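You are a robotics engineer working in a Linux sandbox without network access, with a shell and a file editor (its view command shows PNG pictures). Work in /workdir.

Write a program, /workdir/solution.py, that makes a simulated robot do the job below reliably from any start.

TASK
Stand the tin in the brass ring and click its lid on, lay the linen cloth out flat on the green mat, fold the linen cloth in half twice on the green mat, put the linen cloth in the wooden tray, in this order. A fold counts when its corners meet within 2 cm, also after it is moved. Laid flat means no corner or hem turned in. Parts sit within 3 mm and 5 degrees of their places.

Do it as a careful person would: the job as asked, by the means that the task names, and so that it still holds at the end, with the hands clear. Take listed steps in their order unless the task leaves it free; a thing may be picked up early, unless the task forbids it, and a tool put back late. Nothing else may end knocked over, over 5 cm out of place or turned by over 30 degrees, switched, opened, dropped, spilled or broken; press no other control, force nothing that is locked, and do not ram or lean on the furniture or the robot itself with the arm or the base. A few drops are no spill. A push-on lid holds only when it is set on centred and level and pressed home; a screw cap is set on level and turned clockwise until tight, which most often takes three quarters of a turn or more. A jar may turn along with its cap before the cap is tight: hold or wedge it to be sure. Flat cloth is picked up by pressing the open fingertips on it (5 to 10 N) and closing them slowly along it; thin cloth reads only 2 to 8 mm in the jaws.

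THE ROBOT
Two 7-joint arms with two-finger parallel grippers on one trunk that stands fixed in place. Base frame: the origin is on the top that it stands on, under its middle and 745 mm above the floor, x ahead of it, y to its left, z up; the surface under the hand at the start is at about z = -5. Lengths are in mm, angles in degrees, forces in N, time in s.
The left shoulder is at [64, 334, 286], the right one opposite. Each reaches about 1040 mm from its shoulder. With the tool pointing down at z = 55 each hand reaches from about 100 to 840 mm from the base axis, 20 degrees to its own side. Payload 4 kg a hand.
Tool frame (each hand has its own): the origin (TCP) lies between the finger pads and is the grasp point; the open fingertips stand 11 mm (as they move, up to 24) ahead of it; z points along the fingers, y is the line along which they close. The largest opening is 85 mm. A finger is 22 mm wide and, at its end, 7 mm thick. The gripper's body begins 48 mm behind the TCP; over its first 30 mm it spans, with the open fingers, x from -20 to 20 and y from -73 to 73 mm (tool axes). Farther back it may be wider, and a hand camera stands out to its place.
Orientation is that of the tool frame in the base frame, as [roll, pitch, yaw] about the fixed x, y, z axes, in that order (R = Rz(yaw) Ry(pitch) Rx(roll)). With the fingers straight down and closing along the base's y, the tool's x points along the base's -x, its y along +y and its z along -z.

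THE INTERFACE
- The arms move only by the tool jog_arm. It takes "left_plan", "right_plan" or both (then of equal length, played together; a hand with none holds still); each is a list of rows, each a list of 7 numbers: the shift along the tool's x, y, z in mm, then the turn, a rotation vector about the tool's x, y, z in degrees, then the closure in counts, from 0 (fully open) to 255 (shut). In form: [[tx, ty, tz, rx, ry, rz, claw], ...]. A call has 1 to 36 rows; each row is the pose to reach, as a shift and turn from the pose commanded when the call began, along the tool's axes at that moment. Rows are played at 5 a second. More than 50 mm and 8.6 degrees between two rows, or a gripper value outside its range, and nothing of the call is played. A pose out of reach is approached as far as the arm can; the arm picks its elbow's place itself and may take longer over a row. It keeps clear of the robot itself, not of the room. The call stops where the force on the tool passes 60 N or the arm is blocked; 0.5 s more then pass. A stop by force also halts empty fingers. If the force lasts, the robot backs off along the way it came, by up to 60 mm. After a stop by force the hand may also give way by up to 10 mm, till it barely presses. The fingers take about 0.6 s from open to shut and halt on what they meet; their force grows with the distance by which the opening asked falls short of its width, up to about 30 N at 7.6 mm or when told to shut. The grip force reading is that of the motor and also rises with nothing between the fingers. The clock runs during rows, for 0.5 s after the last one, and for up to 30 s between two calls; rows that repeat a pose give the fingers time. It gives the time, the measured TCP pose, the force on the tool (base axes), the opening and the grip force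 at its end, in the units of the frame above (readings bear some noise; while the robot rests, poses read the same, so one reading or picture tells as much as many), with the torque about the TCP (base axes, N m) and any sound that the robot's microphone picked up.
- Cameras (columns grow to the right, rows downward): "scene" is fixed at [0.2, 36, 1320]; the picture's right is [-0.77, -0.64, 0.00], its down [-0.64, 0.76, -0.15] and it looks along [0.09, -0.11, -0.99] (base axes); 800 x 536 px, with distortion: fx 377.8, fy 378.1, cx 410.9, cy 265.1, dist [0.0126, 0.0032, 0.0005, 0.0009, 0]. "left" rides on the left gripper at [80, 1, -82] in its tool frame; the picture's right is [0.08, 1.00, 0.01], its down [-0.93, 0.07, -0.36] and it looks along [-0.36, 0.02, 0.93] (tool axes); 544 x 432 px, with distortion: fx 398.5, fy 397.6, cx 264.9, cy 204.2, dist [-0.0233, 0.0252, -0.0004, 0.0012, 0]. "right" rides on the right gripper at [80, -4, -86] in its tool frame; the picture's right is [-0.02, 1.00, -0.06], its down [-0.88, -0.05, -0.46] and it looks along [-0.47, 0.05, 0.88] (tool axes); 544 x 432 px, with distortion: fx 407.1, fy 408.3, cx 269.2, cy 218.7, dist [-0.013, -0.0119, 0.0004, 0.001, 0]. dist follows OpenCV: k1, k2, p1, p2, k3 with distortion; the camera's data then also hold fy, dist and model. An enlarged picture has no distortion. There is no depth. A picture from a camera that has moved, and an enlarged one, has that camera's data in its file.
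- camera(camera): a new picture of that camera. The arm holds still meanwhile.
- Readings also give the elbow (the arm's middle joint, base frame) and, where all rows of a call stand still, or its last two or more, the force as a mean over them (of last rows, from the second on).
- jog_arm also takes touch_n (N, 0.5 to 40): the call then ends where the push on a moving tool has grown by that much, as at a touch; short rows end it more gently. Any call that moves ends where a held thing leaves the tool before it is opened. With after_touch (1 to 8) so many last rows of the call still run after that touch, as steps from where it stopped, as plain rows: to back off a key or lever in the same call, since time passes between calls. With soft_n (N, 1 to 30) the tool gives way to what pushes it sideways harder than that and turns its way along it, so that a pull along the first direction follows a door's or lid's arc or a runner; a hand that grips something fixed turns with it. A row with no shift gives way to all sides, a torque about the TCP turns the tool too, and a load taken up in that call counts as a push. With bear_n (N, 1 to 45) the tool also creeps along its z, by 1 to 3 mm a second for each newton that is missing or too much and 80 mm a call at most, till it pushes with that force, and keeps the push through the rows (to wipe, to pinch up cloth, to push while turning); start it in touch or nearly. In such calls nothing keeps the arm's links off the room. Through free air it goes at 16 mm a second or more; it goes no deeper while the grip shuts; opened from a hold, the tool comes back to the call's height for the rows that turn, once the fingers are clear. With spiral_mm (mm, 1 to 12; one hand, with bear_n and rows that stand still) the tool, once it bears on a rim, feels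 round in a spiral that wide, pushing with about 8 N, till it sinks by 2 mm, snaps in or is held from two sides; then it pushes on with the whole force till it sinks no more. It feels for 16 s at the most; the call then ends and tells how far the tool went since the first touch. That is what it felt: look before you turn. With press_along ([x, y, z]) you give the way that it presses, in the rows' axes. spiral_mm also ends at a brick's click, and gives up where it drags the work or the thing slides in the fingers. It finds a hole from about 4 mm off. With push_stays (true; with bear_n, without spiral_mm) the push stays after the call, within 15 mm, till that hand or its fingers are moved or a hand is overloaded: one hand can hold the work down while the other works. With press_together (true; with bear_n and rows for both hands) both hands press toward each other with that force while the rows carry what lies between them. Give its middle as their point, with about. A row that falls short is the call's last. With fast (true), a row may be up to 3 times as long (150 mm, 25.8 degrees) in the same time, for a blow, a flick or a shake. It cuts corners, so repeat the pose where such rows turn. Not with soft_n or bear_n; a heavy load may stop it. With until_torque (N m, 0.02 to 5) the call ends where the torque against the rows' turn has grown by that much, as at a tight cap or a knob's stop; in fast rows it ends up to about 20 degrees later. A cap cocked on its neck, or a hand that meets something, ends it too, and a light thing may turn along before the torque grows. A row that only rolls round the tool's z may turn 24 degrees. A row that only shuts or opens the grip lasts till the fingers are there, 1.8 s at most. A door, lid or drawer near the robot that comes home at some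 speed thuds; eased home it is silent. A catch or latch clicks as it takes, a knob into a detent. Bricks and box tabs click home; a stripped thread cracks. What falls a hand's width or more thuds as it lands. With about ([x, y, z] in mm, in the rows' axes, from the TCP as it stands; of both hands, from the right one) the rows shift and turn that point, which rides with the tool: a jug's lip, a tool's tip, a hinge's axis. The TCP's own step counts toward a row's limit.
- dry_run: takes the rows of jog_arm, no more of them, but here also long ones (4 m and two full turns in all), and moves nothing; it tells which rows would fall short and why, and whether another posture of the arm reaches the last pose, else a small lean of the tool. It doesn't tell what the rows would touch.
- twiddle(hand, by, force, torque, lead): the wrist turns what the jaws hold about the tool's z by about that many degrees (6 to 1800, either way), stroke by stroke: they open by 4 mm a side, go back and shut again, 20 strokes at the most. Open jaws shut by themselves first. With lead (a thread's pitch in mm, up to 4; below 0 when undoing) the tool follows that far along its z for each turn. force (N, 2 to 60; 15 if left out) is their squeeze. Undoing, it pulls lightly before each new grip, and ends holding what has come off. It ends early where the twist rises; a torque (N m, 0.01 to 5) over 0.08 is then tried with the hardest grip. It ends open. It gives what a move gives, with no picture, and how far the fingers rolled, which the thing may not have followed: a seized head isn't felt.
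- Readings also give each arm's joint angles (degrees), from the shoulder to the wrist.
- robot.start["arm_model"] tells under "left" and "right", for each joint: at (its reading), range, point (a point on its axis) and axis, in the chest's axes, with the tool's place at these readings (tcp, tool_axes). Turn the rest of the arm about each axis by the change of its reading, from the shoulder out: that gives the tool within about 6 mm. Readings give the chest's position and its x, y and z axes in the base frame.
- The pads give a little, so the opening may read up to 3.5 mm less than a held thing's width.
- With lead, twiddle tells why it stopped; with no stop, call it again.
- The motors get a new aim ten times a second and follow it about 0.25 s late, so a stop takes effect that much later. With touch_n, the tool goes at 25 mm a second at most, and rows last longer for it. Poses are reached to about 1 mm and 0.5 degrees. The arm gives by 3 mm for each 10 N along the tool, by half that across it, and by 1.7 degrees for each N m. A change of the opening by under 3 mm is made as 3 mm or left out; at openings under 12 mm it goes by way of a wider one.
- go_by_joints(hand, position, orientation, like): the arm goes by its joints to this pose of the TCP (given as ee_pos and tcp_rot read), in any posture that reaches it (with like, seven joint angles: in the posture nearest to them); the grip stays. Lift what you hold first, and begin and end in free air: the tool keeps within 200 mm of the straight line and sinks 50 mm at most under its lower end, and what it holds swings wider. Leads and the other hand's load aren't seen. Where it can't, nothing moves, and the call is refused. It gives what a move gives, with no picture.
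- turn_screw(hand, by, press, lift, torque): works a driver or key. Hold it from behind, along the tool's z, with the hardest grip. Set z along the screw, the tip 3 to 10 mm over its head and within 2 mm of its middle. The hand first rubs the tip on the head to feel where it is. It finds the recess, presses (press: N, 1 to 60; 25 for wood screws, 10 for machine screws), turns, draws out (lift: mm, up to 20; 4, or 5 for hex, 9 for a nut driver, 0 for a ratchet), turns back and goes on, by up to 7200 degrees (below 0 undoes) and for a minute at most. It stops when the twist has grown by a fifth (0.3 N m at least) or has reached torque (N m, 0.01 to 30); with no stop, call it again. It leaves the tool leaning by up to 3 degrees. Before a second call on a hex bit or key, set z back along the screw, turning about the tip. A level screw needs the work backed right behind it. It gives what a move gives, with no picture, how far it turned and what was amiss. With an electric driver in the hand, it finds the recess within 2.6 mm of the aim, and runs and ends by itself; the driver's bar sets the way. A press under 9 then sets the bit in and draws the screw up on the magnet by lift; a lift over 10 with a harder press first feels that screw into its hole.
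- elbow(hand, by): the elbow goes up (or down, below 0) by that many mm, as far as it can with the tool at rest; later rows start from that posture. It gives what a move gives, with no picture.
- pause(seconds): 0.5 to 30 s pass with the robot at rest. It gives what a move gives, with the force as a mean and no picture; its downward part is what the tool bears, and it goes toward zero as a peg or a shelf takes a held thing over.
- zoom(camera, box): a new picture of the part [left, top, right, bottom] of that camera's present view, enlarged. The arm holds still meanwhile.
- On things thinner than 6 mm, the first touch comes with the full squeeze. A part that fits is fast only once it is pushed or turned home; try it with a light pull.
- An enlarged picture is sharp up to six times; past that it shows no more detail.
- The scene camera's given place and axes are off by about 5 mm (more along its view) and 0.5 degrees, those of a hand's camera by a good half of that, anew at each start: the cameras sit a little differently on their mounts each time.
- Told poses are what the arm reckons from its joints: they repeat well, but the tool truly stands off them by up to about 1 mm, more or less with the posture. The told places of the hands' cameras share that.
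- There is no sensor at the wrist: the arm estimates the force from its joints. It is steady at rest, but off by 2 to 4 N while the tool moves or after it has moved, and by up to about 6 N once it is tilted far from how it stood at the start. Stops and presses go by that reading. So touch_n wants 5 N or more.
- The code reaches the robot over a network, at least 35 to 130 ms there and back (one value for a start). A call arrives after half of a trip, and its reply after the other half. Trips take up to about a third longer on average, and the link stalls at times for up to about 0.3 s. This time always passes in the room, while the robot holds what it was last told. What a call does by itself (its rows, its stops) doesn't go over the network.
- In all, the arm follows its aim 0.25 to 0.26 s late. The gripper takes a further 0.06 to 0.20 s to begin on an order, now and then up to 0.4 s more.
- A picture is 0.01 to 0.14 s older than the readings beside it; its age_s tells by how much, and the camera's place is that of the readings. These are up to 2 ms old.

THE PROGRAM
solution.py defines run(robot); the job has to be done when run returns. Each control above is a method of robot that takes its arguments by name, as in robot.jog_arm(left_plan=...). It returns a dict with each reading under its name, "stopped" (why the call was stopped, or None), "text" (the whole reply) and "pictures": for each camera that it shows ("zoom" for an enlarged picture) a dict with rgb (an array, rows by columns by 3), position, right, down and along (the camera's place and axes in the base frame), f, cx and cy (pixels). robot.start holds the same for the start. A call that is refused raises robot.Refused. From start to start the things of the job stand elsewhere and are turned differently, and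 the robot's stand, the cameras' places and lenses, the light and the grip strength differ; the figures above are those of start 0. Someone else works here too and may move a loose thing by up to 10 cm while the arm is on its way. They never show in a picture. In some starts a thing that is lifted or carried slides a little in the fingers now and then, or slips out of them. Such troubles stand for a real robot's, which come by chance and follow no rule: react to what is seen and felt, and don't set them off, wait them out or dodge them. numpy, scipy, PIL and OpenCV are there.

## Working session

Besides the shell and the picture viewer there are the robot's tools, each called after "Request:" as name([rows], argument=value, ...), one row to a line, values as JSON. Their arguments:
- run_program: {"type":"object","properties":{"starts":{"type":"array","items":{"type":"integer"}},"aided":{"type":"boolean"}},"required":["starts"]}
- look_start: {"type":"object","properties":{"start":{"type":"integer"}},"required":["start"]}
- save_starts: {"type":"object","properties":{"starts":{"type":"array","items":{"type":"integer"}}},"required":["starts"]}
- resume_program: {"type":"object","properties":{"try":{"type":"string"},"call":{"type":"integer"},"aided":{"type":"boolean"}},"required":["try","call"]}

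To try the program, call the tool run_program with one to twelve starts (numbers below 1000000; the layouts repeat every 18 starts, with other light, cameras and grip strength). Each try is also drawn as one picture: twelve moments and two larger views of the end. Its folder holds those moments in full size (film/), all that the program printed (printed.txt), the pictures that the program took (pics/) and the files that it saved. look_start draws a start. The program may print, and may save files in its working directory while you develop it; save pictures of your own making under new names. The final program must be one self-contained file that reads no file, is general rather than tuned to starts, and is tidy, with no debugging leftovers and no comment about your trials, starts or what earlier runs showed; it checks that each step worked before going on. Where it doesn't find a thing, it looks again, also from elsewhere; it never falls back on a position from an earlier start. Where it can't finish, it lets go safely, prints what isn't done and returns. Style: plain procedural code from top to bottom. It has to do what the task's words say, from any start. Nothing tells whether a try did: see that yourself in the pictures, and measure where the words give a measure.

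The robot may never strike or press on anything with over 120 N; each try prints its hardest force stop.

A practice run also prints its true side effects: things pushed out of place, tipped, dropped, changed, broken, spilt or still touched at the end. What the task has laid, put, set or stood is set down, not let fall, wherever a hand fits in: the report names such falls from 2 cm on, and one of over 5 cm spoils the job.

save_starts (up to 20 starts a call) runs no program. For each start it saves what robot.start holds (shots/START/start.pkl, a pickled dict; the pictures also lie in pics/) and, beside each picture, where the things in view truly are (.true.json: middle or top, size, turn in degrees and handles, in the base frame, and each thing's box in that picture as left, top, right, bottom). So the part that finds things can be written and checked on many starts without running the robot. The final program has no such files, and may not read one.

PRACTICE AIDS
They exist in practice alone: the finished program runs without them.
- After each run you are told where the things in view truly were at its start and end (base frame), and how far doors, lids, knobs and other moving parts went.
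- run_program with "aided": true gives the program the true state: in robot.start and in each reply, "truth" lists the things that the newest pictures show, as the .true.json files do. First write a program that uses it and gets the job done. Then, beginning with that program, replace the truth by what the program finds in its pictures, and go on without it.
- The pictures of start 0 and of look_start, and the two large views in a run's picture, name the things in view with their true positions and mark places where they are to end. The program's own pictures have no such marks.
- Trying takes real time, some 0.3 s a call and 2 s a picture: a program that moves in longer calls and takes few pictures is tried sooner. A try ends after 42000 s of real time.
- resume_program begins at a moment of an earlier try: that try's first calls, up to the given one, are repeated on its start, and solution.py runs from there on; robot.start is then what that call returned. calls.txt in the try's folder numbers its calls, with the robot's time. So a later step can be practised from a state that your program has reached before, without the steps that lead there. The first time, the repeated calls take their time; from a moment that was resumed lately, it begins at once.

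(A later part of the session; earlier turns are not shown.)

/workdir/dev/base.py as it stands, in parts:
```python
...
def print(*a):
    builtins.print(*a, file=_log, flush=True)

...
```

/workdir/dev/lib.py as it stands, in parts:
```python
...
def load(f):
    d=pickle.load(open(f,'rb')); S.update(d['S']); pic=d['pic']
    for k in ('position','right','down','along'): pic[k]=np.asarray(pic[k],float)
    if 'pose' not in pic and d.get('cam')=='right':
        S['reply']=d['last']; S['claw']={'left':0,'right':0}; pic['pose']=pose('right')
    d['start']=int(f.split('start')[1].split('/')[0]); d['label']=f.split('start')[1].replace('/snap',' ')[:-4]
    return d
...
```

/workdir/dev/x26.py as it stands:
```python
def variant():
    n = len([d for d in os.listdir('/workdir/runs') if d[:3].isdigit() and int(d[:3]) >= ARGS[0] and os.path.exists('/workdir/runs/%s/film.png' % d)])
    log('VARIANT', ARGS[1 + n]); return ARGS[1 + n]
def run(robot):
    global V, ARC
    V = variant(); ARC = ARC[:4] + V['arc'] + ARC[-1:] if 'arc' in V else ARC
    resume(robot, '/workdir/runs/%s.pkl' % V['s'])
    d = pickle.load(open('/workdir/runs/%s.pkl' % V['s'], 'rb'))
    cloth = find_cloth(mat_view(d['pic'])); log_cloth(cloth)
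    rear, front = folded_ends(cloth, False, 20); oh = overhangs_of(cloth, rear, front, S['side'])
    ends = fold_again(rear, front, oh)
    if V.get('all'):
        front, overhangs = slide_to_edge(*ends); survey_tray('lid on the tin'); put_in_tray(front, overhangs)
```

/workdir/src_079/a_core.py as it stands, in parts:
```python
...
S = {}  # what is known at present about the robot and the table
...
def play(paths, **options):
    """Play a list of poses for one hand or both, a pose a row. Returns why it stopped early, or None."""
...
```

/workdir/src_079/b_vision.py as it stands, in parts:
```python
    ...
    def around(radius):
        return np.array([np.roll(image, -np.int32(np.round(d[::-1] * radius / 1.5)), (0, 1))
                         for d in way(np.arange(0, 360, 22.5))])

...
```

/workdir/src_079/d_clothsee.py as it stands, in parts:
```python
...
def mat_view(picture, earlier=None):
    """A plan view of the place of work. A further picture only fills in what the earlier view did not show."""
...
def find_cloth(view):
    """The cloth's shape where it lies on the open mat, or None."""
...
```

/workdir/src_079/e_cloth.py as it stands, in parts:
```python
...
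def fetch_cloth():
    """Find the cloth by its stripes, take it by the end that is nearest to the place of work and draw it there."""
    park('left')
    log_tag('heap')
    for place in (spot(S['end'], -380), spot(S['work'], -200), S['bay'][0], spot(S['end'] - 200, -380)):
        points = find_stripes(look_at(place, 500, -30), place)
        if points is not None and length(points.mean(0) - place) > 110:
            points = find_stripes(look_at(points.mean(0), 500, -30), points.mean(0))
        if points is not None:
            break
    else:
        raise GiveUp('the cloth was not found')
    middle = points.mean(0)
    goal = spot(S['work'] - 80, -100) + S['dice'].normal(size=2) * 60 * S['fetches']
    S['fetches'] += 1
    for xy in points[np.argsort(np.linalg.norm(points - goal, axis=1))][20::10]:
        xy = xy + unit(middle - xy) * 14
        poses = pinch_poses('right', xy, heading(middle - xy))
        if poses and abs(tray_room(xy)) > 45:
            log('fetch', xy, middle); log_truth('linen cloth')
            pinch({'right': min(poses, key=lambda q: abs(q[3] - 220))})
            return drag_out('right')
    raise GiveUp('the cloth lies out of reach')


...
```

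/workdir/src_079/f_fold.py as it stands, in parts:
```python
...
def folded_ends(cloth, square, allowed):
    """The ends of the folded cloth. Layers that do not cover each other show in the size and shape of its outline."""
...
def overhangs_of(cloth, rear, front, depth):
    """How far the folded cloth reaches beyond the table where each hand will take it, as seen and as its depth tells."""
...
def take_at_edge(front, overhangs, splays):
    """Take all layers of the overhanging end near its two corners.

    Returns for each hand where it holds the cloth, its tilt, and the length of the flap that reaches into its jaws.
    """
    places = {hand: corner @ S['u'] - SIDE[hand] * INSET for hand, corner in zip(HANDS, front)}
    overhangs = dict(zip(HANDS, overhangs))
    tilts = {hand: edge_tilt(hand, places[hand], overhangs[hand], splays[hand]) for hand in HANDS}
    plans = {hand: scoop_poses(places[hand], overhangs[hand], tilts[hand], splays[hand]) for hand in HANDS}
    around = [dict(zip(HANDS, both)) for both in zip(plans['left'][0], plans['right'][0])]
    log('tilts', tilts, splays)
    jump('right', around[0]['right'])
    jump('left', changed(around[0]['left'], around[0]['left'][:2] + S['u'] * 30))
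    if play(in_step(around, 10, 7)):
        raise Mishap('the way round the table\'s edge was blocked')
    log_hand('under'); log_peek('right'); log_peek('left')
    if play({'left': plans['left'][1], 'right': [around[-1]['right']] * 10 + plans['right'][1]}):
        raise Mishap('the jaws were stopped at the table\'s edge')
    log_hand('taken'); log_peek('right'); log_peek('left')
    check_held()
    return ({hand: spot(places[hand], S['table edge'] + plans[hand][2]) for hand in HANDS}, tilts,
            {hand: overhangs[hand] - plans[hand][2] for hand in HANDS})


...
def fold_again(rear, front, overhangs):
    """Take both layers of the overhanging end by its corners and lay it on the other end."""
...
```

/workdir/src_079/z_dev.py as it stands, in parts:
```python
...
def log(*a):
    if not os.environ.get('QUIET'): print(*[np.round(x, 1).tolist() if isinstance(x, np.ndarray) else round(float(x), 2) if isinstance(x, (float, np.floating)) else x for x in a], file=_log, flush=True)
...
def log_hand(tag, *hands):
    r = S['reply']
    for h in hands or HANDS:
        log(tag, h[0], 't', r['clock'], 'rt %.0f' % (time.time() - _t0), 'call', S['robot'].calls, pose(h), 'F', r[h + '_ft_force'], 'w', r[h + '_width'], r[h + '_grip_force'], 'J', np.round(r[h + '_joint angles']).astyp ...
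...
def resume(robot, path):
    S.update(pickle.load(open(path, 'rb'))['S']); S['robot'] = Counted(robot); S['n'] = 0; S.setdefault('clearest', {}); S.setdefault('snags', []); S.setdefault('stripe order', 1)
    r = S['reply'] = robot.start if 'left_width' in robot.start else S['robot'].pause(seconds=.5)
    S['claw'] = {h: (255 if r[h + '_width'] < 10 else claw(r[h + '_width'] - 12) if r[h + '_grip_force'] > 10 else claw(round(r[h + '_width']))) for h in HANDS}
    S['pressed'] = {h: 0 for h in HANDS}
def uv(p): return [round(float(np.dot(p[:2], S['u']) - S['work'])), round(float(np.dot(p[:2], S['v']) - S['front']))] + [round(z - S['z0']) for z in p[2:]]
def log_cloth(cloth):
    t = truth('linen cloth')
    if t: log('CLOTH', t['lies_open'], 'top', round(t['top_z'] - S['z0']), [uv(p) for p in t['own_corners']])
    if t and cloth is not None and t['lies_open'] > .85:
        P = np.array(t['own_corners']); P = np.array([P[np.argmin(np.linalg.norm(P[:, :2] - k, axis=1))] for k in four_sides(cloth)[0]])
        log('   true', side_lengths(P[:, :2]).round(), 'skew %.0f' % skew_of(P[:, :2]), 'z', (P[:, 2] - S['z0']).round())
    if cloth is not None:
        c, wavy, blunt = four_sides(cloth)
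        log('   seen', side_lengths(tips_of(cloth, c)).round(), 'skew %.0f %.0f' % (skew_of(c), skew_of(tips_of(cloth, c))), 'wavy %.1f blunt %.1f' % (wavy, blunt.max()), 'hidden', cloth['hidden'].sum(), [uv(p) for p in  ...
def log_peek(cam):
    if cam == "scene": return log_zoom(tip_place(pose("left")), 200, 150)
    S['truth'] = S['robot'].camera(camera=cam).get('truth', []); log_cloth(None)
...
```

```bash
cd /workdir/dev && cat > t38.py <<'E'
import glob,sys,re,numpy as np
A=[];F=[]
for r in sum([sorted(glob.glob(f'/workdir/runs/{p}_*')) for p in sys.argv[1].split(',')],[]):
    k=None
    for l in open(r+'/log.txt'):
        if l.startswith('smooth'):
            xy=np.array(eval(l[l.index('['):l.index(']')+1])); k=np.argmin(np.linalg.norm(P[:,:2]-xy,axis=1)); z0=P[k,2]; d0=np.linalg.norm(P[k,:2]-xy)
        elif l.startswith('NOTE unreach'): k=None
        elif l.startswith('FOLD1'): F.append((r[-12:],P[:,2].astype(int).tolist(),op))
        elif l.startswith('CLOTH'):
            P=np.array(eval(l[l.index('[['):]),float); op=l.split()[1]
            if k is not None: A.append((int(z0),int(d0),int(P[k,2]))); k=None
print(sorted(A)); print(*F,sep='\n')
E
python3 t38.py 078,079; grep -E "^CLOTH|^smooth|^span|^square|^pull|^FOLD|^pair" ../runs/079_start182/log.txt | cut -c1-150 | tail -42
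```

```text
[(0, 1, 0), (0, 2, 0), (0, 3, 0), (0, 4, 0), (0, 4, 0), (0, 4, 0), (0, 4, 0), (0, 4, 0), (0, 5, 0), (0, 6, 0), (0, 7, 0), (0, 7, 0), (0, 7, 0), (0, 7, 0), (0, 7, 0), (0, 8, 0), (0, 8, 0), (0, 8, 0), (0, 8, 0), (0, 9, 0), (0, 9, 0), (0, 10, 0), (0, 10, 0), (0, 11, 0), (0, 11, 0), (0, 12, 0), (0, 12, 0), (0, 14, 0), (0, 16, 0), (0, 16, 0), (0, 29, 0), (0, 30, 0), (0, 31, 0), (0, 33, 0), (0, 34, 0), (0, 34, 0), (0, 38, 0), (1, 2, 1), (1, 3, 1), (1, 3, 1), (1, 4, 1), (1, 4, 1), (1, 4, 1), (1, 5, 1), (1, 5, 1), (1, 5, 1), (1, 5, 2), (1, 5, 2), (1, 6, 1), (1, 6, 1), (1, 6, 1), (1, 6, 2), (1, 7, 1), (1, 7, 1), (1, 7, 2), (1, 8, 1), (1, 8, 1), (1, 8, 1), (1, 8, 1), (1, 8, 1), (1, 8, 1), (1, 8, 1), (1, 8, 2), (1, 9, 1), (1, 10, 1), (1, 10, 1), (1, 10, 1), (1, 10, 2), (1, 11, 1), (1, 11, 1), (1, 11, 1), (1, 12, 1), (1, 12, 1), (1, 13, 1), (1, 13, 1), (1, 14, 1), (1, 15, 1), (1, 15, 1), (1, 17, 1), (1, 20, 1), (1, 25, 1), (1, 28, 1), (2, 1, 2), (2, 1, 4), (2, 3, 0), (2, 3, 1), (2, 4, 2), (2, 5, 0), (2, 5, 1), (2, 5, 3), (2, 5, 3), (2, 6, 0), (2, 7, 0), (2, 7, 1), (2, 7, 2), (2, 7, 3), (2, 8, 3), (2, 8, 6), (2, 9, 2), (2, 9, 2), (2, 10, 4), (2, 13, 2), (2, 14, 1), (2, 14, 10), (2, 21, 2), (2, 26, 2), (2, 66, 0), (3, 4, 2), (3, 4, 3), (3, 5, 2), (3, 5, 3), (3, 8, 4), (3, 8, 4), (3, 12, 1), (3, 12, 2), (3, 14, 4), (3, 16, 3), (3, 21, 4), (3, 33, 17), (4, 3, 2), (4, 4, 4), (4, 5, 4), (4, 5, 4), (4, 5, 4), (4, 5, 5), (4, 7, 2), (4, 7, 2), (4, 7, 3), (4, 7, 4), (4, 7, 4), (4, 7, 4), (4, 8, 5), (4, 11, 4), (4, 12, 4), (5, 2, 6), (5, 3, 5), (5, 4, 2), (5, 5, 4), (5, 5, 5), (5, 12, 6), (5, 40, 14), (6, 2, 9), (6, 5, 5), (6, 6, 4), (6, 6, 5), (6, 8, 3), (6, 8, 6), (6, 8, 8), (6, 10, 2), (6, 11, 5), (7, 3, 7), (7, 4, 6), (7, 5, 5), (7, 5, 8), (7, 7, 7), (7, 8, 7), (7, 9, 8), (7,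 13, 8), (7, 14, 6), (7, 14, 9), (8, 7, 7), (8, 7, 8), (8, 8, 7), (8, 8, 8), (8, 8, 8), (8, 9, 12), (8, 10, 6), (8, 10, 9), (8, 11, 8), (8, 11, 10), (8, 34, 10), (9, 5, 5), (9, 8, 9), (9, 9, 7), (9, 9, 8), (9, 9, 14), (9, 10, 9), (9, 10, 10), (9, 11, 6), (9, 11, 8), (10, 4, 9), (10, 6, 10), (10, 7, 10), (10, 8, 9), (10, 8, 9), (10, 8, 9), (10, 8, 10), (10, 8, 10), (10, 9, 10), (10, 9, 10), (10, 10, 10), (10, 12, 3), (10, 13, 10), (10, 17, 10), (11, 4, 9), (11, 7, 10), (11, 7, 11), (11, 8, 10), (11, 8, 11), (11, 9, 12), (11, 10, 7), (11, 11, 11), (11, 20, 9), (12, 8, 7), (12, 9, 7), (12, 10, 10), (12, 12, 10), (12, 12, 12), (12, 15, 10), (12, 24, 10), (13, 10, 12), (13, 13, 13), (13, 14, 12), (14, 10, 12), (14, 11, 14), (14, 13, 13), (14, 14, 10), (14, 15, 6), (14, 15, 24), (14, 19, 6), (15, 5, 11), (15, 11, 14), (15, 11, 17), (15, 13, 15), (17, 8, 11), (17, 13, 1), (17, 15, 15), (19, 11, 15), (20, 9, 9), (20, 12, 15), (20, 14, 16), (22, 11, 21), (23, 10, 19), (23, 11, 21), (24, 20, 16), (26, 10, 8)]
('078_start145', [2, 1, 1, 1], '0.98')
('078_start145', [1, 1, 1, 13], '1.0')
('078_start145', [4, 1, 1, 11], '1.0')
('078_start148', [10, 0, 0, 0], '0.99')
('078_start162', [2, 0, 0, 0], '0.98')
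('078_start162', [1, 3, 0, 0], '0.98')
('078_start165', [5, 0, 0, 0], '1.0')
('078_start167', [2, 1, 4, 0], '0.97')
('078_start167', [0, 2, 0, 3], '0.95')
('078_start167', [2, 1, 2, 3], '0.97')
('078_start168', [4, 4, 0, 0], '0.97')
('078_start168', [6, 0, 0, 2], '0.99')
('078_start168', [5, 0, 0, 4], '0.98')
('078_start170', [6, 3, 7, 1], '0.96')
('078_start170', [6, 7, 3, 1], '0.94')
('078_start170', [2, 1, 2, 24], '0.94')
('078_start172', [8, 2, 9, 1], '0.98')
('078_start172', [1, 17, 3, 5], '0.97')
('078_start174', [1, 4, 1, 9], '0.97')
('078_start175', [8, 0, 0, 16], '0.97')
('078_start175', [2, 0, 0, 10], '0.98')
('078_start175', [0, 4, 10, 0], '0.98')
('078_start177', [5, 2, 1, 9], '0.97')
('078_start177', [1, 2, 6, 10], '0.95')
('078_start179', [1, 12, 1, 4], '0.99')
('078_start179', [1, 1, 6, 1], '0.98')
('079_start180', [2, 1, 10, 0], '0.98')
('079_start180', [1, 0, 0, 0], '1.0')
('079_start182', [1, 16, 5, 1], '0.98')
('079_start183', [4, 0, 5, 0], '0.99')
('079_start185', [3, 16, 0, 0], '0.97')
('079_start185', [0, 0, 0, 4], '0.99')
('079_start185', [3, 0, 0, 10], '0.97')
('079_start186', [5, 4, 2, 0], '0.98')
('079_start187', [1, 5, 1, 8], '0.98')
('079_start187', [1, 19, 1, 10], '0.97')
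('079_start188', [8, 1, 2, 1], '0.98')
('079_start192', [1, 6, 7, 4], '0.97')
('079_start193', [1, 9, 1, 4], '0.98')
('079_start193', [3, 2, 2, 1], '1.0')
('079_start193', [4, 1, 4, 1], '0.99')
('079_start193', [1, 4, 1, 4], '0.98')
('079_start195', [11, 1, 1, 1], '0.96')
('079_start197', [3, 6, 4, 1], '1.0')
('079_start197', [1, 1, 7, 1], '0.98')
pulls [0.0, 0.9, 2.0, 2.0, 1.7, 0.8, 1.9, 5.3, 12.8]
span 245.77 g
CLOTH 0.66 top 36 [[-102, -280, 28], [132, -300, 29], [126, -40, 5], [-162, -86, 10]]
pair 3.01 2.51 [127, -31] [-162, -85] 0.78 0.67 10.52 0.0 0.0
pulls [2.3, 2.3, 2.3, 2.3, 2.6, 1.9, 2.3, 2.4, 8.1]
span 297.24 g
CLOTH 0.81 top 30 [[-161, -48, 12], [153, -61, 20], [155, -293, 10], [-166, -272, 4]]
pair 4.08 3.6 [162, -63] [-162, -43] 0.35 0.47 -3.54 0.0 0.0
pulls [1.1, 1.2, 2.3, 9.1]
span 296.47 O
CLOTH 0.76 top 9 [[-169, 20, -65], [143, 37, -75], [179, -224, 8], [-144, -249, 1]]
pull back [165, -214] [-132, -231] -113.57
CLOTH 0.97 top 17 [[-188, -31, 4], [137, -15, 17], [164, -336, 6], [-160, -362, 1]]
smooth [151, -9] [167, -340]
CLOTH 0.98 top 15 [[-188, -31, 4], [137, -11, 15], [165, -336, 6], [-160, -362, 1]]
smooth [150, -7] [-189, -23]
CLOTH 0.97 top 15 [[-186, -31, 1], [146, -14, 15], [165, -336, 6], [-160, -362, 1]]
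smooth [-164, -361] [166, -340]
CLOTH 0.97 top 15 [[-187, -30, 1], [142, -19, 15], [162, -336, 4], [-165, -361, 1]]
smooth [165, -340] [-173, -362]
smooth [165, -340] [148, -14]
CLOTH 0.98 top 16 [[-187, -30, 1], [143, -20, 16], [157, -348, 5], [-165, -361, 1]]
square -10.07
CLOTH 0.98 top 16 [[-186, -35, 1], [143, -19, 16], [161, -346, 5], [-167, -366, 1]]
FOLD1
CLOTH 0.5 top 12 [[66, -302, 1], [56, 31, -8], [58, 31, -2], [72, -297, 1]]
CLOTH 0.5 top 21 [[66, -302, 1], [56, 31, 12], [57, 28, 21], [72, -297, 1]]
CLOTH 0.5 top 21 [[66, -302, 1], [56, 31, 12], [57, 28, 21], [72, -297, 1]]
CLOTH 0.48 top 29 [[67, -300, 1], [55, 31, 12], [58, 31, 13], [73, -295, 1]]
CLOTH 0.48 top 29 [[67, -300, 1], [55, 31, 12], [58, 31, 13], [73, -295, 1]]
CLOTH 0.25 top 33 [[65, -302, 1], [71, -273, 33], [72, -273, 32], [72, -301, 1]]
CLOTH 0.25 top 33 [[65, -302, 1], [71, -273, 33], [72, -273, 32], [72, -301, 1]]
FOLD2 {'left': 0, 'right': 0}
CLOTH 0.25 top 24 [[66, -307, 1], [66, -303, 24], [73, -307, 6], [72, -306, 1]]
CLOTH 0.25 top 21 [[117, 22, -1], [113, 25, 21], [117, 29, 1], [116, 27, -5]]
CLOTH 0.26 top 29 [[117, 21, 8], [111, 19, 29], [117, 27, 16], [116, 27, 10]]
CLOTH 0.26 top 29 [[117, 21, 8], [112, 20, 29], [117, 27, 16], [116, 27, 10]]
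CLOTH 0.24 top 34 [[117, 22, 6], [116, 30, 13], [116, 30, 12], [115, 29, 11]]
CLOTH 0.24 top 34 [[117, 22, 6], [116, 30, 13], [116, 30, 12], [115, 29, 11]]
CLOTH 0.07 top 206 [[26, -51, 195], [24, -49, 204], [25, -48, 203], [24, -47, 202]]
CLOTH 0.23 top 42 [[-267, -35, 22], [-269, -34, 30], [-268, -34, 29], [-269, -34, 26]]
CLOTH 0.26 top 28 [[-273, -17, 7], [-276, -21, 28], [-273, -14, 13], [-275, -14, 7]]
```

```bash
cd /workdir && for s in 185 180 193 197; do echo == $s; grep -A2 "^FOLD1" runs/079_start$s/log.txt | grep snap; done; grep -A22 -m1 "^FOLD1" runs/079_start185/log.txt | cut -c1-220; grep -B1 -A1 -E "^(30[0-9]) " runs/079_start185/calls.txt | head -5
```

```text
== 185
  snap 31 cloth call 205 t 525.5
  snap 51 cloth call 530 t 1390.6
  snap 80 cloth call 921 t 2374.4
== 180
  snap 52 cloth call 474 t 1294.3
  snap 72 cloth call 680 t 1829.3
== 193
  snap 41 cloth call 398 t 975.0
  snap 48 cloth call 515 t 1285.4
  snap 61 cloth call 746 t 1875.6
  snap 70 cloth call 889 t 2238.2
== 197
  snap 29 cloth call 181 t 444.4
  snap 44 cloth call 433 t 1043.2
FOLD1
  snap 31 cloth call 205 t 525.5
CLOTH 0.48 top 18 [[63, 31, 3], [65, -299, 17], [59, -302, 2], [45, 32, 1]]
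   seen [303.0, 163.0, 308.0, 167.0] skew -1 -1 wavy 4.2 blunt 2.8 hidden 173 [[69, -3], [68, -306], [-93, -309], [-102, -3]]
NOTE excess [-7.0, 3.0] wavy 4 blunt 3 gap 18
overhangs {'left': np.float64(20.2), 'right': np.float64(16.8)} [20.5, 16.5] [19.8, 17.0]
tilts {'left': 60, 'right': 37} {'left': np.float64(14.0), 'right': np.float64(0.0)}
under l t 543.8 rt 747 call 210 [437.7, -9.8, 33.7, 138.2, -33.8, -50.2, 45.0] F [2.6, -2.0, -2.1] w 69.9 0.0 J [11, 66, -2, 84, -55, 73, 68]
under r t 543.8 rt 747 call 210 [534.8, -102.8, 5.5, 129.9, -28.2, -23.6, 152.8] F [-1.7, -1.9, -3.1] w 35.3 0.0 J [30, 79, 1, 32, 6, 106, -79]
CLOTH 0.48 top 17 [[61, 29, 17], [66, -296, 17], [59, -301, 2], [41, 32, 13]]
CLOTH 0.48 top 17 [[61, 29, 17], [66, -296, 17], [59, -301, 2], [41, 32, 13]]
taken l t 549.1 rt 761 call 213 [455.6, 6.6, 7.7, 137.9, -34.4, -50.9, 255.0] F [1.1, -2.6, 3.1] w 1.9 33.9 J [9, 71, -2, 79, -54, 76, 69]
taken r t 549.1 rt 761 call 213 [525.7, -111.4, 22.0, 130.0, -28.4, -23.9, 255.0] F [0.4, 0.4, -0.7] w 2.3 33.5 J [29, 75, 1, 38, 6, 103, -79]
CLOTH 0.48 top 29 [[60, 34, 13], [60, -290, 15], [53, -295, 2], [40, 34, 13]]
CLOTH 0.48 top 29 [[60, 34, 13], [60, -290, 15], [53, -295, 2], [40, 34, 13]]
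over l t 557.2 rt 798 call 216 [214.8, -195.3, 29.7, 129.4, 8.9, -10.8, 255.0] F [2.1, -1.8, 4.4] w 1.9 33.7 J [90, 46, 21, 100, -21, 25, -8]
over r t 557.2 rt 798 call 216 [300.6, -283.6, 30.2, 129.6, -5.9, -5.4, 255.0] F [-1.2, 3.0, 6.3] w 2.3 34.1 J [16, 32, 1, 137, 9, 19, -74]
CLOTH 0.23 top 37 [[60, -277, 32], [62, -293, 1], [53, -295, 1], [40, -277, 33]]
CLOTH 0.23 top 37 [[60, -277, 32], [62, -293, 1], [53, -295, 1], [40, -277, 33]]
FOLD2 {'left': 0, 'right': 8}
  snap 32 cloth call 225 t 575.8
CLOTH 0.25 top 27 [[62, -308, 0], [62, -293, 0], [53, -295, 0], [44, -305, 6]]
   seen [167.0, 169.0, 149.0, 174.0] skew -4 -0 wavy 6.8 blunt 6.4 hidden 0 [[65, -137], [67, -314], [-103, -309], [-111, -146]]
299 752.9 s jog_arm
300 758.1 s go_by_joints
301 759.3 s jog_arm
302 763.0 s go_by_joints
303 764.4 s jog_arm
```

```bash
cd /workdir && cat > dev/x28.py <<'E'
def variant():
    n = len([d for d in os.listdir('/workdir/runs') if d[:3].isdigit() and int(d[:3]) >= ARGS[0] and os.path.exists('/workdir/runs/%s/film.png' % d)])
    V = eval(open('/workdir/dev/variants.txt').read())[n]; log('VARIANT', V); return V
def run(robot):
    V = variant()
    resume(robot, '/workdir/runs/%s.pkl' % V['s'])
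    src = open('/workdir/src/f_fold.py').read()
    src = src.replace("""    if play({'left': plans['left'][1], 'right': [around[-1]['right']] * 10 + plans['right'][1]}):""",
      """    play({'left': plans['left'][1]}); log_hand('leftshut'); log_peek('left')
    if play({'right': plans['right'][1]}):""").replace("log_peek('right'); log_peek('left')", "log_peek('right')")
    for a, b in V.get('r', []):
        assert a in src, a
        src = src.replace(a, b)
    exec(src, globals())
    d = pickle.load(open('/workdir/runs/%s.pkl' % V['s'], 'rb'))
    cloth = find_cloth(mat_view(d['pic'])); log('CLOTH 1 top 0', [uv(p) for p in pickle.load(open('/workdir/runs/%s%02d.pkl' % (V['s'][:-2], int(V['s'][-2:]) - 1), 'rb'))['S']['truth'] if p['name'] == 'linen cloth' for p in p['own_corners']]); log('FOLD1'); log_cloth(cloth)
    ends = folded_ends(cloth, False, (-30, 30))
    ends = fold_again(*ends, overhangs_of(cloth, *ends, S['side']))
E
cat > dev/variants.txt <<'E'
[dict(s='079_start185/snap31'),
 dict(s='079_start185/snap31', r=[("60 if hand == 'left'", "80 if hand == 'left'")]),
 dict(s='079_start185/snap31', r=[("60 if hand == 'left' else 37", "80 if hand == 'left' else 26")]),
]
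E
ls runs | tail -2; sh dev/b.sh x28 x "80"; grep -n "525.5 s" runs/079_start185/calls.txt
```

```text
079_start195
079_start197
204:204 525.5 s jog_arm
```

Request:
resume_program(try="079_start185", call=205, aided=true)

```text
start 185: the program ran to its end; ended at 577 s after 19 calls; force stops 0; side effects: none; picture: runs/080_start185/film.png
truly, at the start (base frame, mm): wooden tray middle [606.0, -463.0, 4.0], turned 131.0 degrees; wax tin middle [588.0, -484.0, 12.0], turned 131.0 degrees; tin lid middle [543.0, -418.0, 4.0], turned 131.0 degrees; linen cloth middle [386.0, -656.0, 11.0], its own corners [[420.0, -635.0, -7.0], [411.0, -532.0, 19.0], [271.0, -677.0, -7.0], [414.0, -756.0, -7.0]], 27% lying open; green mat top [107.0, -165.0, -7.0], turned 130.0 degrees; wooden tray top [583.0, -436.0, -1.0], turned 131.0 degrees; letter i block middle [561.0, -643.0, 5.0], turned 159.0 degrees; wooden reglet middle [545.0, -733.0, 3.0], turned 156.0 degrees
truly, at the end (base frame, mm): wooden tray middle [607.0, -463.0, 4.0], turned 131.0 degrees; wax tin middle [658.0, -550.0, 12.0], turned 131.0 degrees; tin lid middle [658.0, -550.0, 23.0], turned 130.0 degrees; linen cloth middle [301.0, -222.0, -1.0], its own corners [[184.0, -210.0, -7.0], [200.0, -191.0, -5.0], [201.0, -200.0, -7.0], [199.0, -223.0, 0.0]], 26% lying open; green mat top [107.0, -165.0, -7.0], turned 130.0 degrees; wooden tray top [583.0, -436.0, -1.0], turned 131.0 degrees
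```

Request:
resume_program(try="080_start185", call=205, aided=true)

```text
start 185: the program ran to its end; ended at 576 s after 20 calls; force stops 0; side effects: none; picture: runs/081_start185/film.png
truly, at the start (base frame, mm): wooden tray middle [606.0, -463.0, 4.0], turned 131.0 degrees; wax tin middle [588.0, -484.0, 12.0], turned 131.0 degrees; tin lid middle [543.0, -418.0, 4.0], turned 131.0 degrees; linen cloth middle [386.0, -656.0, 11.0], its own corners [[420.0, -635.0, -7.0], [411.0, -532.0, 19.0], [271.0, -677.0, -7.0], [414.0, -756.0, -7.0]], 27% lying open; green mat top [107.0, -165.0, -7.0], turned 130.0 degrees; wooden tray top [583.0, -436.0, -1.0], turned 131.0 degrees; letter i block middle [561.0, -643.0, 5.0], turned 159.0 degrees; wooden reglet middle [545.0, -733.0, 3.0], turned 156.0 degrees
truly, at the end (base frame, mm): wooden tray middle [607.0, -463.0, 4.0], turned 131.0 degrees; wax tin middle [658.0, -550.0, 12.0], turned 131.0 degrees; tin lid middle [658.0, -550.0, 23.0], turned 130.0 degrees; linen cloth middle [307.0, -218.0, -1.0], its own corners [[193.0, -202.0, -7.0], [199.0, -195.0, -6.0], [201.0, -205.0, -7.0], [205.0, -215.0, 0.0]], 25% lying open; green mat top [107.0, -165.0, -7.0], turned 130.0 degrees; wooden tray top [583.0, -436.0, -1.0], turned 131.0 degrees
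```

```bash
cd /workdir; for r in runs/08*; do echo $r; grep -vE "^   seen|^   true|snap" $r/log.txt | cut -c1-200; done
```

```text
runs/080_start185
CLOTH 1 top 0 [[170, -353, 3], [-160, -371, 16], [-182, -46, 0], [152, -22, 0]]
FOLD1
CLOTH 0.48 top 18 [[63, 31, 3], [65, -299, 17], [59, -302, 2], [45, 32, 1]]
NOTE excess [-7.0, 3.0] wavy 4 blunt 3 gap 18
overhangs {'left': np.float64(20.2), 'right': np.float64(16.8)} [20.5, 16.5] [19.8, 17.0]
tilts {'left': 60, 'right': 37} {'left': np.float64(14.0), 'right': np.float64(0.0)}
under l t 543.6 rt 755 call 5 [438.0, -10.1, 32.8, 138.3, -33.8, -50.7, 45.0] F [2.8, -1.8, -0.9] w 69.9 0.0 J [11, 66, -2, 84, -56, 73, 68]
under r t 543.6 rt 755 call 5 [534.3, -103.3, 2.9, 129.6, -28.4, -23.5, 152.8] F [0.0, -1.2, -3.5] w 35.7 0.1 J [29, 79, 1, 32, 6, 105, -80]
CLOTH 0.49 top 17 [[60, 30, 16], [66, -296, 17], [60, -300, 2], [40, 33, 12]]
leftshut l t 546.8 rt 764 call 7 [455.1, 6.0, 7.8, 138.1, -34.2, -51.0, 255.0] F [3.3, -2.9, 3.9] w 1.9 33.5 J [9, 70, -2, 79, -54, 75, 69]
leftshut r t 546.8 rt 764 call 7 [534.5, -103.2, 3.0, 129.6, -28.4, -23.5, 152.8] F [0.0, -1.2, -3.5] w 35.7 0.0 J [29, 79, 1, 32, 6, 105, -80]
CLOTH 0.49 top 17 [[59, 33, 13], [66, -295, 17], [60, -300, 2], [39, 33, 13]]
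taken l t 550.0 rt 776 call 9 [455.1, 6.1, 7.7, 138.1, -34.2, -51.0, 255.0] F [3.4, -2.8, 4.0] w 1.9 33.3 J [9, 70, -2, 79, -54, 75, 69]
taken r t 550.0 rt 776 call 9 [529.9, -106.8, 13.7, 130.2, -27.3, -23.2, 255.0] F [12.7, 8.4, -16.0] w 6.1 10.8 J [29, 76, 1, 37, 6, 102, -79]
CLOTH 0.48 top 21 [[59, 33, 13], [62, -290, 16], [56, -294, 2], [38, 34, 13]]
over l t 558.0 rt 810 call 11 [215.5, -193.2, 28.3, 129.5, 9.0, -10.7, 255.0] F [0.5, -2.0, 5.5] w 1.9 33.4 J [90, 46, 21, 100, -22, 24, -8]
over r t 558.0 rt 810 call 11 [295.9, -288.3, 36.8, 129.5, -7.4, -6.1, 255.0] F [0.6, 0.1, -3.0] w 2.3 34.3 J [16, 31, 1, 136, 9, 22, -74]
CLOTH 0.23 top 45 [[60, -276, 32], [66, -286, 0], [59, -291, 0], [40, -276, 33]]
FOLD2 {'left': 0, 'right': 8}
CLOTH 0.26 top 29 [[62, -310, 0], [66, -286, 2], [59, -291, 0], [43, -307, 7]]
NOTE excess [10.0, -9.0, 9.0, 10.0] wavy 12 blunt 12 gap 32
CRASH Traceback (most recent call last):
  File "solution.py", line 1911, in run
    try: _run(robot)
         ~~~~^^^^^^^
  File "solution.py", line 1907, in run
    ends = fold_again(*ends, overhangs_of(cloth, *ends, S['side']))
  File "<string>", line 189, in fold_again
  File "<string>", line 47, in folded_ends
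<run_path>.Mishap: the folded cloth's corners do not meet

END l t 577.0 rt 829 call 19 [449.7, 400.3, 230.4, 129.3, -0.1, -0.2, 0.0] F [-0.1, -2.0, 0.5] w 85.1 0.0 J [-10, 17, 0, 102, 0, 62, 61]
END r t 577.0 rt 829 call 19 [281.2, -239.0, 287.2, 219.8, 11.0, 7.6, 0.0] F [-2.8, 1.7, -2.2] w 85.1 0.1 J [18, -18, 1, 126, -4, 59, 24]
runs/081_start185
CLOTH 1 top 0 [[170, -353, 3], [-160, -371, 16], [-182, -46, 0], [152, -22, 0]]
FOLD1
CLOTH 0.48 top 18 [[63, 31, 3], [65, -299, 17], [59, -302, 2], [45, 32, 1]]
NOTE excess [-7.0, 3.0] wavy 4 blunt 3 gap 18
overhangs {'left': np.float64(20.2), 'right': np.float64(16.8)} [20.5, 16.5] [19.8, 17.0]
tilts {'left': 80, 'right': 37} {'left': np.float64(14.0), 'right': np.float64(0.0)}
under l t 543.4 rt 16 call 5 [448.8, -1.0, 31.1, 141.7, -46.8, -64.9, 45.0] F [3.8, -2.7, -1.3] w 69.9 0.1 J [7, 80, -2, 69, -59, 93, 65]
under r t 543.4 rt 16 call 5 [534.9, -103.1, 3.4, 129.9, -28.1, -23.8, 152.8] F [-0.8, 0.1, -3.1] w 35.7 0.0 J [29, 79, 0, 32, 6, 105, -80]
CLOTH 0.48 top 17 [[62, 31, 8], [66, -297, 17], [59, -301, 2], [43, 33, 5]]
leftshut l t 546.5 rt 23 call 7 [457.1, 8.2, -1.9, 141.6, -47.5, -65.0, 255.0] F [3.6, -2.4, 0.1] w 1.5 33.5 J [6, 86, -2, 63, -58, 95, 64]
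leftshut r t 546.5 rt 23 call 7 [535.1, -103.0, 3.5, 130.0, -28.0, -23.8, 152.8] F [-0.7, 0.1, -3.1] w 35.7 0.0 J [29, 79, 0, 32, 6, 105, -80]
CLOTH 0.48 top 17 [[61, 32, 4], [66, -297, 17], [59, -301, 2], [42, 34, 4]]
taken l t 549.7 rt 34 call 9 [457.0, 8.2, -2.1, 141.6, -47.5, -65.0, 255.0] F [3.7, -2.5, 0.1] w 1.5 33.8 J [6, 86, -2, 63, -58, 95, 64]
taken r t 549.7 rt 34 call 9 [524.8, -111.3, 17.8, 129.8, -28.7, -23.6, 255.0] F [-0.3, -0.1, -1.9] w 3.4 7.7 J [29, 76, 0, 38, 6, 103, -80]
CLOTH 0.48 top 25 [[61, 32, 4], [60, -293, 16], [53, -296, 2], [42, 34, 4]]
over l t 558.6 rt 71 call 12 [215.5, -194.0, 27.9, 129.4, 9.1, -11.1, 255.0] F [0.1, -2.2, 0.0] w 1.5 34.5 J [91, 46, 22, 101, -24, 24, -5]
over r t 558.6 rt 71 call 12 [300.8, -284.8, 27.2, 129.5, -6.1, -5.4, 255.0] F [0.0, -0.9, 6.1] w 2.7 5.5 J [16, 32, 1, 137, 10, 19, -75]
CLOTH 0.24 top 33 [[61, -276, 27], [63, -290, 0], [55, -294, 0], [41, -276, 31]]
FOLD2 {'left': 0, 'right': 8}
   refused left [450.0, 400.0, 230.0, 129.0, 0.0, 0.0, 0.0] it found no way there; nothing moved
CLOTH 0.25 top 27 [[63, -298, 0], [64, -289, 1], [55, -294, 0], [45, -298, 7]]
NOTE excess [7.0, -0.0, -4.0, 7.0] wavy 4 blunt 6 gap 22
END l t 576.0 rt 90 call 20 [450.3, 399.1, 231.4, 129.3, 0.1, -0.0, 0.0] F [0.5, -1.9, 0.4] w 85.1 0.0 J [26, 20, 49, 103, -17, 64, 79]
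END r t 576.0 rt 90 call 20 [281.7, -239.1, 276.5, 220.1, 11.0, 7.7, 0.0] F [0.1, 1.3, -2.3] w 85.1 0.1 J [18, -17, 1, 128, -4, 57, 25]
```

```bash
cd /workdir && sed -n 150,200p src_063/f_fold.py; for r in runs/06[4-9]* runs/07[0-7]*; do echo $r $(grep -h VARIANT $r/log.txt | cut -c1-150); done; cd dev; python3 t16.py 064,065,066,067,068,069,070,071,072,073,074,075,076,077 2>&1 | tail; for r in ../runs/06[4-9]* ../runs/07[0-7]*; do echo $r; grep -hE "^NOTE|^taken r|^tilts" $r/log.txt | cut -c1-170; done
```

```text
    log('FOLD1')
    return overhanging_end(look_at_cloth(rest + S['u'] * 65 + S['v'] * 15, 500))


def fold_again(rear, front, overhangs):
    """Take both layers of the overhanging end by its corners and lay it on the other end."""
    half, square, give = S['side'] / 2, heading(S['u']), min(toward_right_foot(front[1] @ S['u']), 0)
    splays = {'left': 14 - 16 * give, 'right': 10 * give}
    if np.abs(overhangs - OVERHANG).max() > 10:
        raise Mishap('the end of the cloth does not lie at the table\'s edge')
    held, tilts, flaps = take_at_edge(front, overhangs, splays)
    turn = wrap(heading(front.mean(0) - rear.mean(0)) + 90 - square)
    leftward, forward = way(square + turn), way(square + turn - 90)
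    hems = {hand: corner - leftward * SIDE[hand] * INSET for hand, corner in zip(HANDS, rear)}
    goal = {hand: hems[hand] + leftward * 3 + forward * (flaps[hand] + 12) for hand in HANDS}

    def one(hand, t, height, opening, last_tilt):
        return finger_pose(held[hand] + (goal[hand] - held[hand]) * t, height, square + turn * t, opening,
                           np.interp(t, [0, .6], [tilts[hand], last_tilt]), splays[hand])

    last = {hand: next((tilt for tilt in range(0, 24, 2) if usable(hand, one(hand, 1, 9, 34, tilt))), 24) for hand in HANDS}

    def at(t, height, opening=0):
        return {hand: one(hand, t, height, opening, last[hand]) for hand in HANDS}

    carry([at(.03, 30), at(.2, .55 * half), at(.42, .8 * half), at(.6, .8 * half), at(.92, 45)], 16)
    log_tag('over')
    shots = {hand: snap(hand) for hand in HANDS}
    shifts = {hand: hem_beyond(shots[hand], hems[hand], -forward, 24) for hand in HANDS}
    aside = hem_beyond(shots['right'], rear[1] + forward * (20 - shifts['right']), -leftward, 20)
    for hand, shift in shifts.items():  # what the other end has come forward by was drawn into the jaws, and so counts twice
        goal[hand] = goal[hand] - leftward * aside - forward * (shift + min(shift + 4, 0))
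    log('NOTE shift', *shifts.values(), aside); log_cloth(None)
    carry([at(.97, 30), at(1, 20), at(1, 9)], 16)
    log_hand('over'); log_peek('right'); log_peek('left')
    check_held()
    play({hand: [at(1, 9, w)[hand] for w in (13, 20, 27, 34, 34)] for hand in HANDS})
    lift_off()
    log('FOLD2', last)
    return folded_ends(look_at_cloth(rear.mean(0) + S['v'] * half / 2, 380), square=True)


def push(path):
    """Push with the left hand's open jaws as a fence on the mat, along a path of (xy, heading)."""
    def fence(xy, angle, back=0, height=0):
        return hold_pose('left', xy - way(angle) * (7 + back), height, angle, 85)

    park('right')
    set_down({'left': fence(*path[0], 21)})
    level = pose('left')[2] - fence(*path[0], 21)[2] - 2
    if move('left', fence(*path[0], 21, level), *(fence(*point, 0, level) for point in path), step=9):
runs/064_start147 VARIANT {'s': '063_start147/snap52'}
runs/065_start147 VARIANT {'s': '063_start147/snap52', 'in': 15}
runs/066_start147 VARIANT {'s': '063_start147/snap52', 'flap': 38, 'lev': 3, 'mid': 3, 'end': 3}
runs/067_start147 VARIANT {'s': '063_start147/snap52', 'flap': 38, 'lev': 3, 'mid': 11, 'end': 8}
runs/068_start147 VARIANT {'s': '063_start147/snap52', 'flap': 36, 'lev': 3, 'mid': 8, 'end': 6}
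runs/069_start147 VARIANT {'s': '063_start147/snap52', 'flap': 36, 'lev': 3, 'mid': 3, 'end': 8, 'pump': 22}
runs/070_start147 VARIANT {'s': '063_start147/snap52'}
runs/071_start147 VARIANT {'s': '063_start147/snap52', 'arc': ((0.8, 112), (0.94, 68), (1, 30))}
runs/072_start161 VARIANT {'s': '063_start161/snap36', 'all': 1}
runs/073_start161 VARIANT {'s': '063_start161/snap36', 'all': 1}
runs/074_start147 VARIANT {'s': '063_start147/snap52', 'all': 1}
runs/075_start147 VARIANT {'s': '074_start147/snap02', 'ahead': 35, 'press': 1}
runs/076_start147 VARIANT {'s': '074_start147/snap02', 'two': 1}
runs/077_start161 VARIANT {'s': '063_start161/snap36', 'two': 0}
Traceback (most recent call last):
  File "/workdir/dev/t16.py", line 4, in <module>
    sn=sorted(glob.glob(r+'/snap*.pkl'),key=lambda f:int(f.split('snap')[1][:-4])); load(sn[-1])
                                                                                         ~~^^^^
IndexError: list index out of range
../runs/064_start147
NOTE excess [-2.0, -0.0] wavy 3 blunt 4 gap 7
tilts {'left': 60, 'right': 13} {'left': 14.0, 'right': 0}
taken r t 962.6 rt 1499 call 7 [502.2, 140.3, 26.8, 145.2, -7.2, -10.2, 255.0] F [1.1, 3.1, 3.5] w 4.9 9.7 J [48, 74, 2, 28, 0, 90, -82]
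../runs/065_start147
NOTE excess [-2.0, -0.0] wavy 3 blunt 4 gap 7
tilts {'left': 60, 'right': 13} {'left': 19.0, 'right': 0}
taken r t 962.6 rt 24 call 7 [489.3, 145.8, 23.7, 145.3, -7.2, -10.4, 255.0] F [-0.9, -0.6, 0.5] w 1.9 40.2 J [49, 74, 2, 31, 0, 88, -83]
../runs/066_start147
NOTE excess [-2.0, -0.0] wavy 3 blunt 4 gap 7
tilts {'left': 60, 'right': 12} {'left': 14, 'right': 0}
taken r t 963.4 rt 34 call 8 [494.9, 128.9, 22.0, 144.9, -6.9, -10.1, 255.0] F [-0.3, -0.2, -0.7] w 8.4 30.0 J [48, 71, 1, 37, 1, 84, -82]
../runs/067_start147
NOTE excess [-2.0, -0.0] wavy 3 blunt 4 gap 7
tilts {'left': 60, 'right': 12} {'left': 14, 'right': 0}
taken r t 963.5 rt 26 call 8 [495.9, 130.1, 27.1, 145.0, -6.7, -9.9, 255.0] F [-0.4, -0.3, 0.3] w 12.5 38.4 J [48, 71, 3, 37, -1, 84, -82]
../runs/068_start147
NOTE excess [-2.0, -0.0] wavy 3 blunt 4 gap 7
tilts {'left': 60, 'right': 12} {'left': 14, 'right': 0}
taken r t 963.6 rt 31 call 8 [497.1, 131.6, 25.7, 145.0, -7.0, -9.6, 255.0] F [-1.5, -1.1, 2.0] w 1.9 39.9 J [48, 71, 2, 36, 0, 85, -82]
NOTE shift 4.0 -3.5 -6.0
NOTE excess [2.0, 3.0, 1.0, 6.0] wavy 6 blunt 7 gap 17
../runs/069_start147
NOTE excess [-2.0, -0.0] wavy 3 blunt 4 gap 7
tilts {'left': 60, 'right': 12} {'left': 14, 'right': 0}
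taken r t 963.6 rt 28 call 8 [496.8, 130.8, 28.2, 145.3, -7.0, -9.5, 255.0] F [-1.1, -0.2, 2.0] w 1.5 39.6 J [48, 71, 2, 36, -1, 85, -81]
NOTE shift -4.5 3.5 -8.0
NOTE excess [2.0, 1.0, -3.0, 6.0] wavy 2 blunt 3 gap 7
../runs/070_start147
NOTE excess [-2.0, -0.0] wavy 3 blunt 4 gap 7
tilts {'left': 60, 'right': 12} {'left': 14, 'right': 0}
taken r t 966.2 rt 27 call 8 [497.1, 131.6, 25.2, 144.8, -6.9, -9.7, 255.0] F [-0.5, -0.7, 0.2] w 1.9 39.6 J [48, 71, 1, 36, 0, 85, -82]
NOTE excess [-1.0, -4.0, 1.0, 7.0] wavy 2 blunt 3 gap 12
../runs/071_start147
NOTE excess [-2.0, -0.0] wavy 3 blunt 4 gap 7
tilts {'left': 60, 'right': 12} {'left': 14, 'right': 0}
taken r t 965.5 rt 32 call 8 [497.1, 131.7, 26.8, 144.9, -6.9, -9.8, 255.0] F [0.0, 0.1, 2.5] w 4.9 6.2 J [48, 71, 2, 36, 0, 85, -82]
NOTE excess [-1.0, -3.0, 0.0, 6.0] wavy 2 blunt 3 gap 12
../runs/072_start161
NOTE excess [2.0, -1.0] wavy 2 blunt 3 gap 8
tilts {'left': 45, 'right': 14} {'left': np.float64(40.834863341228754), 'right': np.float64(-5.521789588267971)}
taken r t 788.4 rt 1420 call 8 [647.9, -112.1, 24.7, 102.0, -14.7, 2.6, 255.0] F [1.5, 3.5, -1.4] w 4.0 3.7 J [18, 71, 2, 37, -9, 85, -93]
NOTE excess [-5.0, 1.0, -5.0, -1.0] wavy 8 blunt 8 gap 67
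../runs/073_start161
NOTE excess [2.0, -1.0] wavy 2 blunt 3 gap 8
tilts {'left': 45, 'right': 14} {'left': np.float64(40.834863341228754), 'right': np.float64(-5.521789588267971)}
taken r t 788.5 rt 27 call 8 [647.6, -112.3, 24.6, 101.9, -14.9, 2.4, 255.0] F [2.4, 3.2, -0.5] w 11.6 27.0 J [18, 71, 2, 37, -9, 86, -93]
NOTE excess [1.0, -2.0, -0.0, 1.0] wavy 2 blunt 4 gap 12
NOTE excess [-2.0, 4.0] wavy 3 blunt 3 gap 11
NOTE excess [-2.0, 4.0] wavy 2 blunt 4 gap 13
tilts {'left': 53, 'right': 13} {'right': np.float64(-16.0), 'left': np.float64(43.0)}
taken r t 904.5 rt 201 call 53 [624.0, -5.3, 24.6, 101.0, -16.0, 12.6, 255.0] F [0.8, 2.5, 3.0] w 5.9 10.7 J [22, 72, 1, 36, -19, 82, -96]
../runs/074_start147
NOTE excess [-2.0, -0.0] wavy 3 blunt 4 gap 7
tilts {'left': 60, 'right': 12} {'left': 14, 'right': 0}
taken r t 965.5 rt 30 call 8 [496.3, 131.3, 25.5, 144.9, -6.9, -10.1, 255.0] F [-0.3, -0.5, 0.6] w 1.9 39.6 J [48, 72, 3, 35, 0, 85, -82]
NOTE excess [-2.0, -5.0, 1.0, 7.0] wavy 2 blunt 4 gap 12
NOTE excess [2.0, 0.0] wavy 6 blunt 6 gap 12
NOTE excess [2.0, 1.0] wavy 6 blunt 8 gap 12
NOTE excess [3.0, 3.0] wavy 8 blunt 10 gap 12
../runs/075_start147
NOTE excess [-1.0, -6.0, 2.0, 6.0] wavy 2 blunt 4 gap 12
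NOTE excess [1.0, -0.0] wavy 2 blunt 3 gap 16
../runs/076_start147
NOTE excess [-1.0, -6.0, 2.0, 6.0] wavy 2 blunt 4 gap 12
NOTE excess [1.0, -0.0] wavy 2 blunt 3 gap 17
tilts {'left': 60, 'right': 13} {'right': 3, 'left': 17}
taken r t 1056.5 rt 100 call 22 [453.7, 156.0, 28.4, 145.8, -4.8, -11.9, 255.0] F [-3.6, 0.4, 4.1] w 3.4 39.8 J [53, 70, 1, 39, 3, 84, -87]
NOTE excess [-3.0, 1.0, 1.0, -4.0] wavy 2 blunt 4 gap 12
../runs/077_start161
NOTE excess [2.0, -1.0] wavy 2 blunt 3 gap 8
tilts {'left': 45, 'right': 14} {'left': np.float64(40.834863341228754), 'right': np.float64(-5.521789588267971)}
taken r t 790.1 rt 31 call 8 [648.7, -111.8, 27.0, 101.9, -14.4, 2.2, 255.0] F [1.4, 0.6, 3.1] w 11.9 28.0 J [18, 71, 3, 37, -9, 86, -93]
NOTE excess [0.0, -2.0, 0.0, 1.0] wavy 2 blunt 4 gap 10
NOTE excess [-0.0, 2.0] wavy 1 blunt 3 gap 10
NOTE excess [0.0, 3.0] wavy 1 blunt 3 gap 10
tilts {'left': 56, 'right': 14} {'right': np.float64(-16.0), 'left': np.float64(43.0)}
taken r t 903.2 rt 196 call 49 [625.5, -26.1, 24.2, 100.4, -16.5, 12.7, 255.0] F [1.3, 4.0, 0.7] w 5.0 9.0 J [20, 71, 2, 38, -20, 82, -94]
NOTE excess [-1.0, -2.0, -14.0, 0.0] wavy 3 blunt 5 gap 13
```

```bash
cd /workdir && cat > dev/variants.txt <<'E'
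[0,0,
 dict(s='079_start185/snap31', r=[("60 if hand == 'left' else 37", "66 if hand == 'left' else 26")]),
 dict(s='079_start185/snap31', r=[("60 if hand == 'left' else 37", "66 if hand == 'left' else 20")]),
 dict(s='079_start185/snap31', r=[("60 if hand == 'left' else 37", "66 if hand == 'left' else 37"),("[36, 29, 27]","[36, 34, 34]")]),
 dict(s='079_start185/snap31', r=[("60 if hand == 'left' else 37", "66 if hand == 'left' else 37"),("[6, 8, 3]","[2, 3, 1]")]),
]
E
cat > dev/t39.sh <<'E'
for n in "$@"; do for r in /workdir/runs/$n*; do echo "== $r"; grep -E "^CLOTH|^under r|^taken r|^NOTE|^tilts|!" $r/log.txt | tail -n +2 | sed 's/ J .*//; s/np.float64//g' | cut -c1-170; done; done
E
```

```text
(no output)
```

Request:
resume_program(try="081_start185", call=205, aided=true)

```text
start 185: the program ran to its end; ended at 578 s after 19 calls; force stops 0; side effects: none; picture: runs/082_start185/film.png
truly, at the start (base frame, mm): wooden tray middle [606.0, -463.0, 4.0], turned 131.0 degrees; wax tin middle [588.0, -484.0, 12.0], turned 131.0 degrees; tin lid middle [543.0, -418.0, 4.0], turned 131.0 degrees; linen cloth middle [386.0, -656.0, 11.0], its own corners [[420.0, -635.0, -7.0], [411.0, -532.0, 19.0], [271.0, -677.0, -7.0], [414.0, -756.0, -7.0]], 27% lying open; green mat top [107.0, -165.0, -7.0], turned 130.0 degrees; wooden tray top [583.0, -436.0, -1.0], turned 131.0 degrees; letter i block middle [561.0, -643.0, 5.0], turned 159.0 degrees; wooden reglet middle [545.0, -733.0, 3.0], turned 156.0 degrees
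truly, at the end (base frame, mm): wooden tray middle [607.0, -463.0, 4.0], turned 131.0 degrees; wax tin middle [658.0, -550.0, 12.0], turned 131.0 degrees; tin lid middle [658.0, -550.0, 23.0], turned 130.0 degrees; linen cloth middle [306.0, -218.0, -2.0], its own corners [[194.0, -200.0, -6.0], [194.0, -196.0, -6.0], [197.0, -205.0, -6.0], [207.0, -215.0, 2.0]], 26% lying open; green mat top [107.0, -165.0, -7.0], turned 130.0 degrees; wooden tray top [583.0, -436.0, -1.0], turned 131.0 degrees
```

Request:
resume_program(try="081_start185", call=205, aided=true)

```text
start 185: the program ran to its end; ended at 575 s after 19 calls; force stops 0; side effects: none; picture: runs/083_start185/film.png
truly, at the start (base frame, mm): wooden tray middle [606.0, -463.0, 4.0], turned 131.0 degrees; wax tin middle [588.0, -484.0, 12.0], turned 131.0 degrees; tin lid middle [543.0, -418.0, 4.0], turned 131.0 degrees; linen cloth middle [386.0, -656.0, 11.0], its own corners [[420.0, -635.0, -7.0], [411.0, -532.0, 19.0], [271.0, -677.0, -7.0], [414.0, -756.0, -7.0]], 27% lying open; green mat top [107.0, -165.0, -7.0], turned 130.0 degrees; wooden tray top [583.0, -436.0, -1.0], turned 131.0 degrees; letter i block middle [561.0, -643.0, 5.0], turned 159.0 degrees; wooden reglet middle [545.0, -733.0, 3.0], turned 156.0 degrees
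truly, at the end (base frame, mm): wooden tray middle [607.0, -463.0, 4.0], turned 131.0 degrees; wax tin middle [658.0, -550.0, 12.0], turned 131.0 degrees; tin lid middle [658.0, -550.0, 23.0], turned 130.0 degrees; linen cloth middle [305.0, -223.0, -1.0], its own corners [[192.0, -199.0, -7.0], [197.0, -194.0, -7.0], [198.0, -202.0, -7.0], [205.0, -214.0, 0.0]], 25% lying open; green mat top [107.0, -165.0, -7.0], turned 130.0 degrees; wooden tray top [583.0, -436.0, -1.0], turned 131.0 degrees
```

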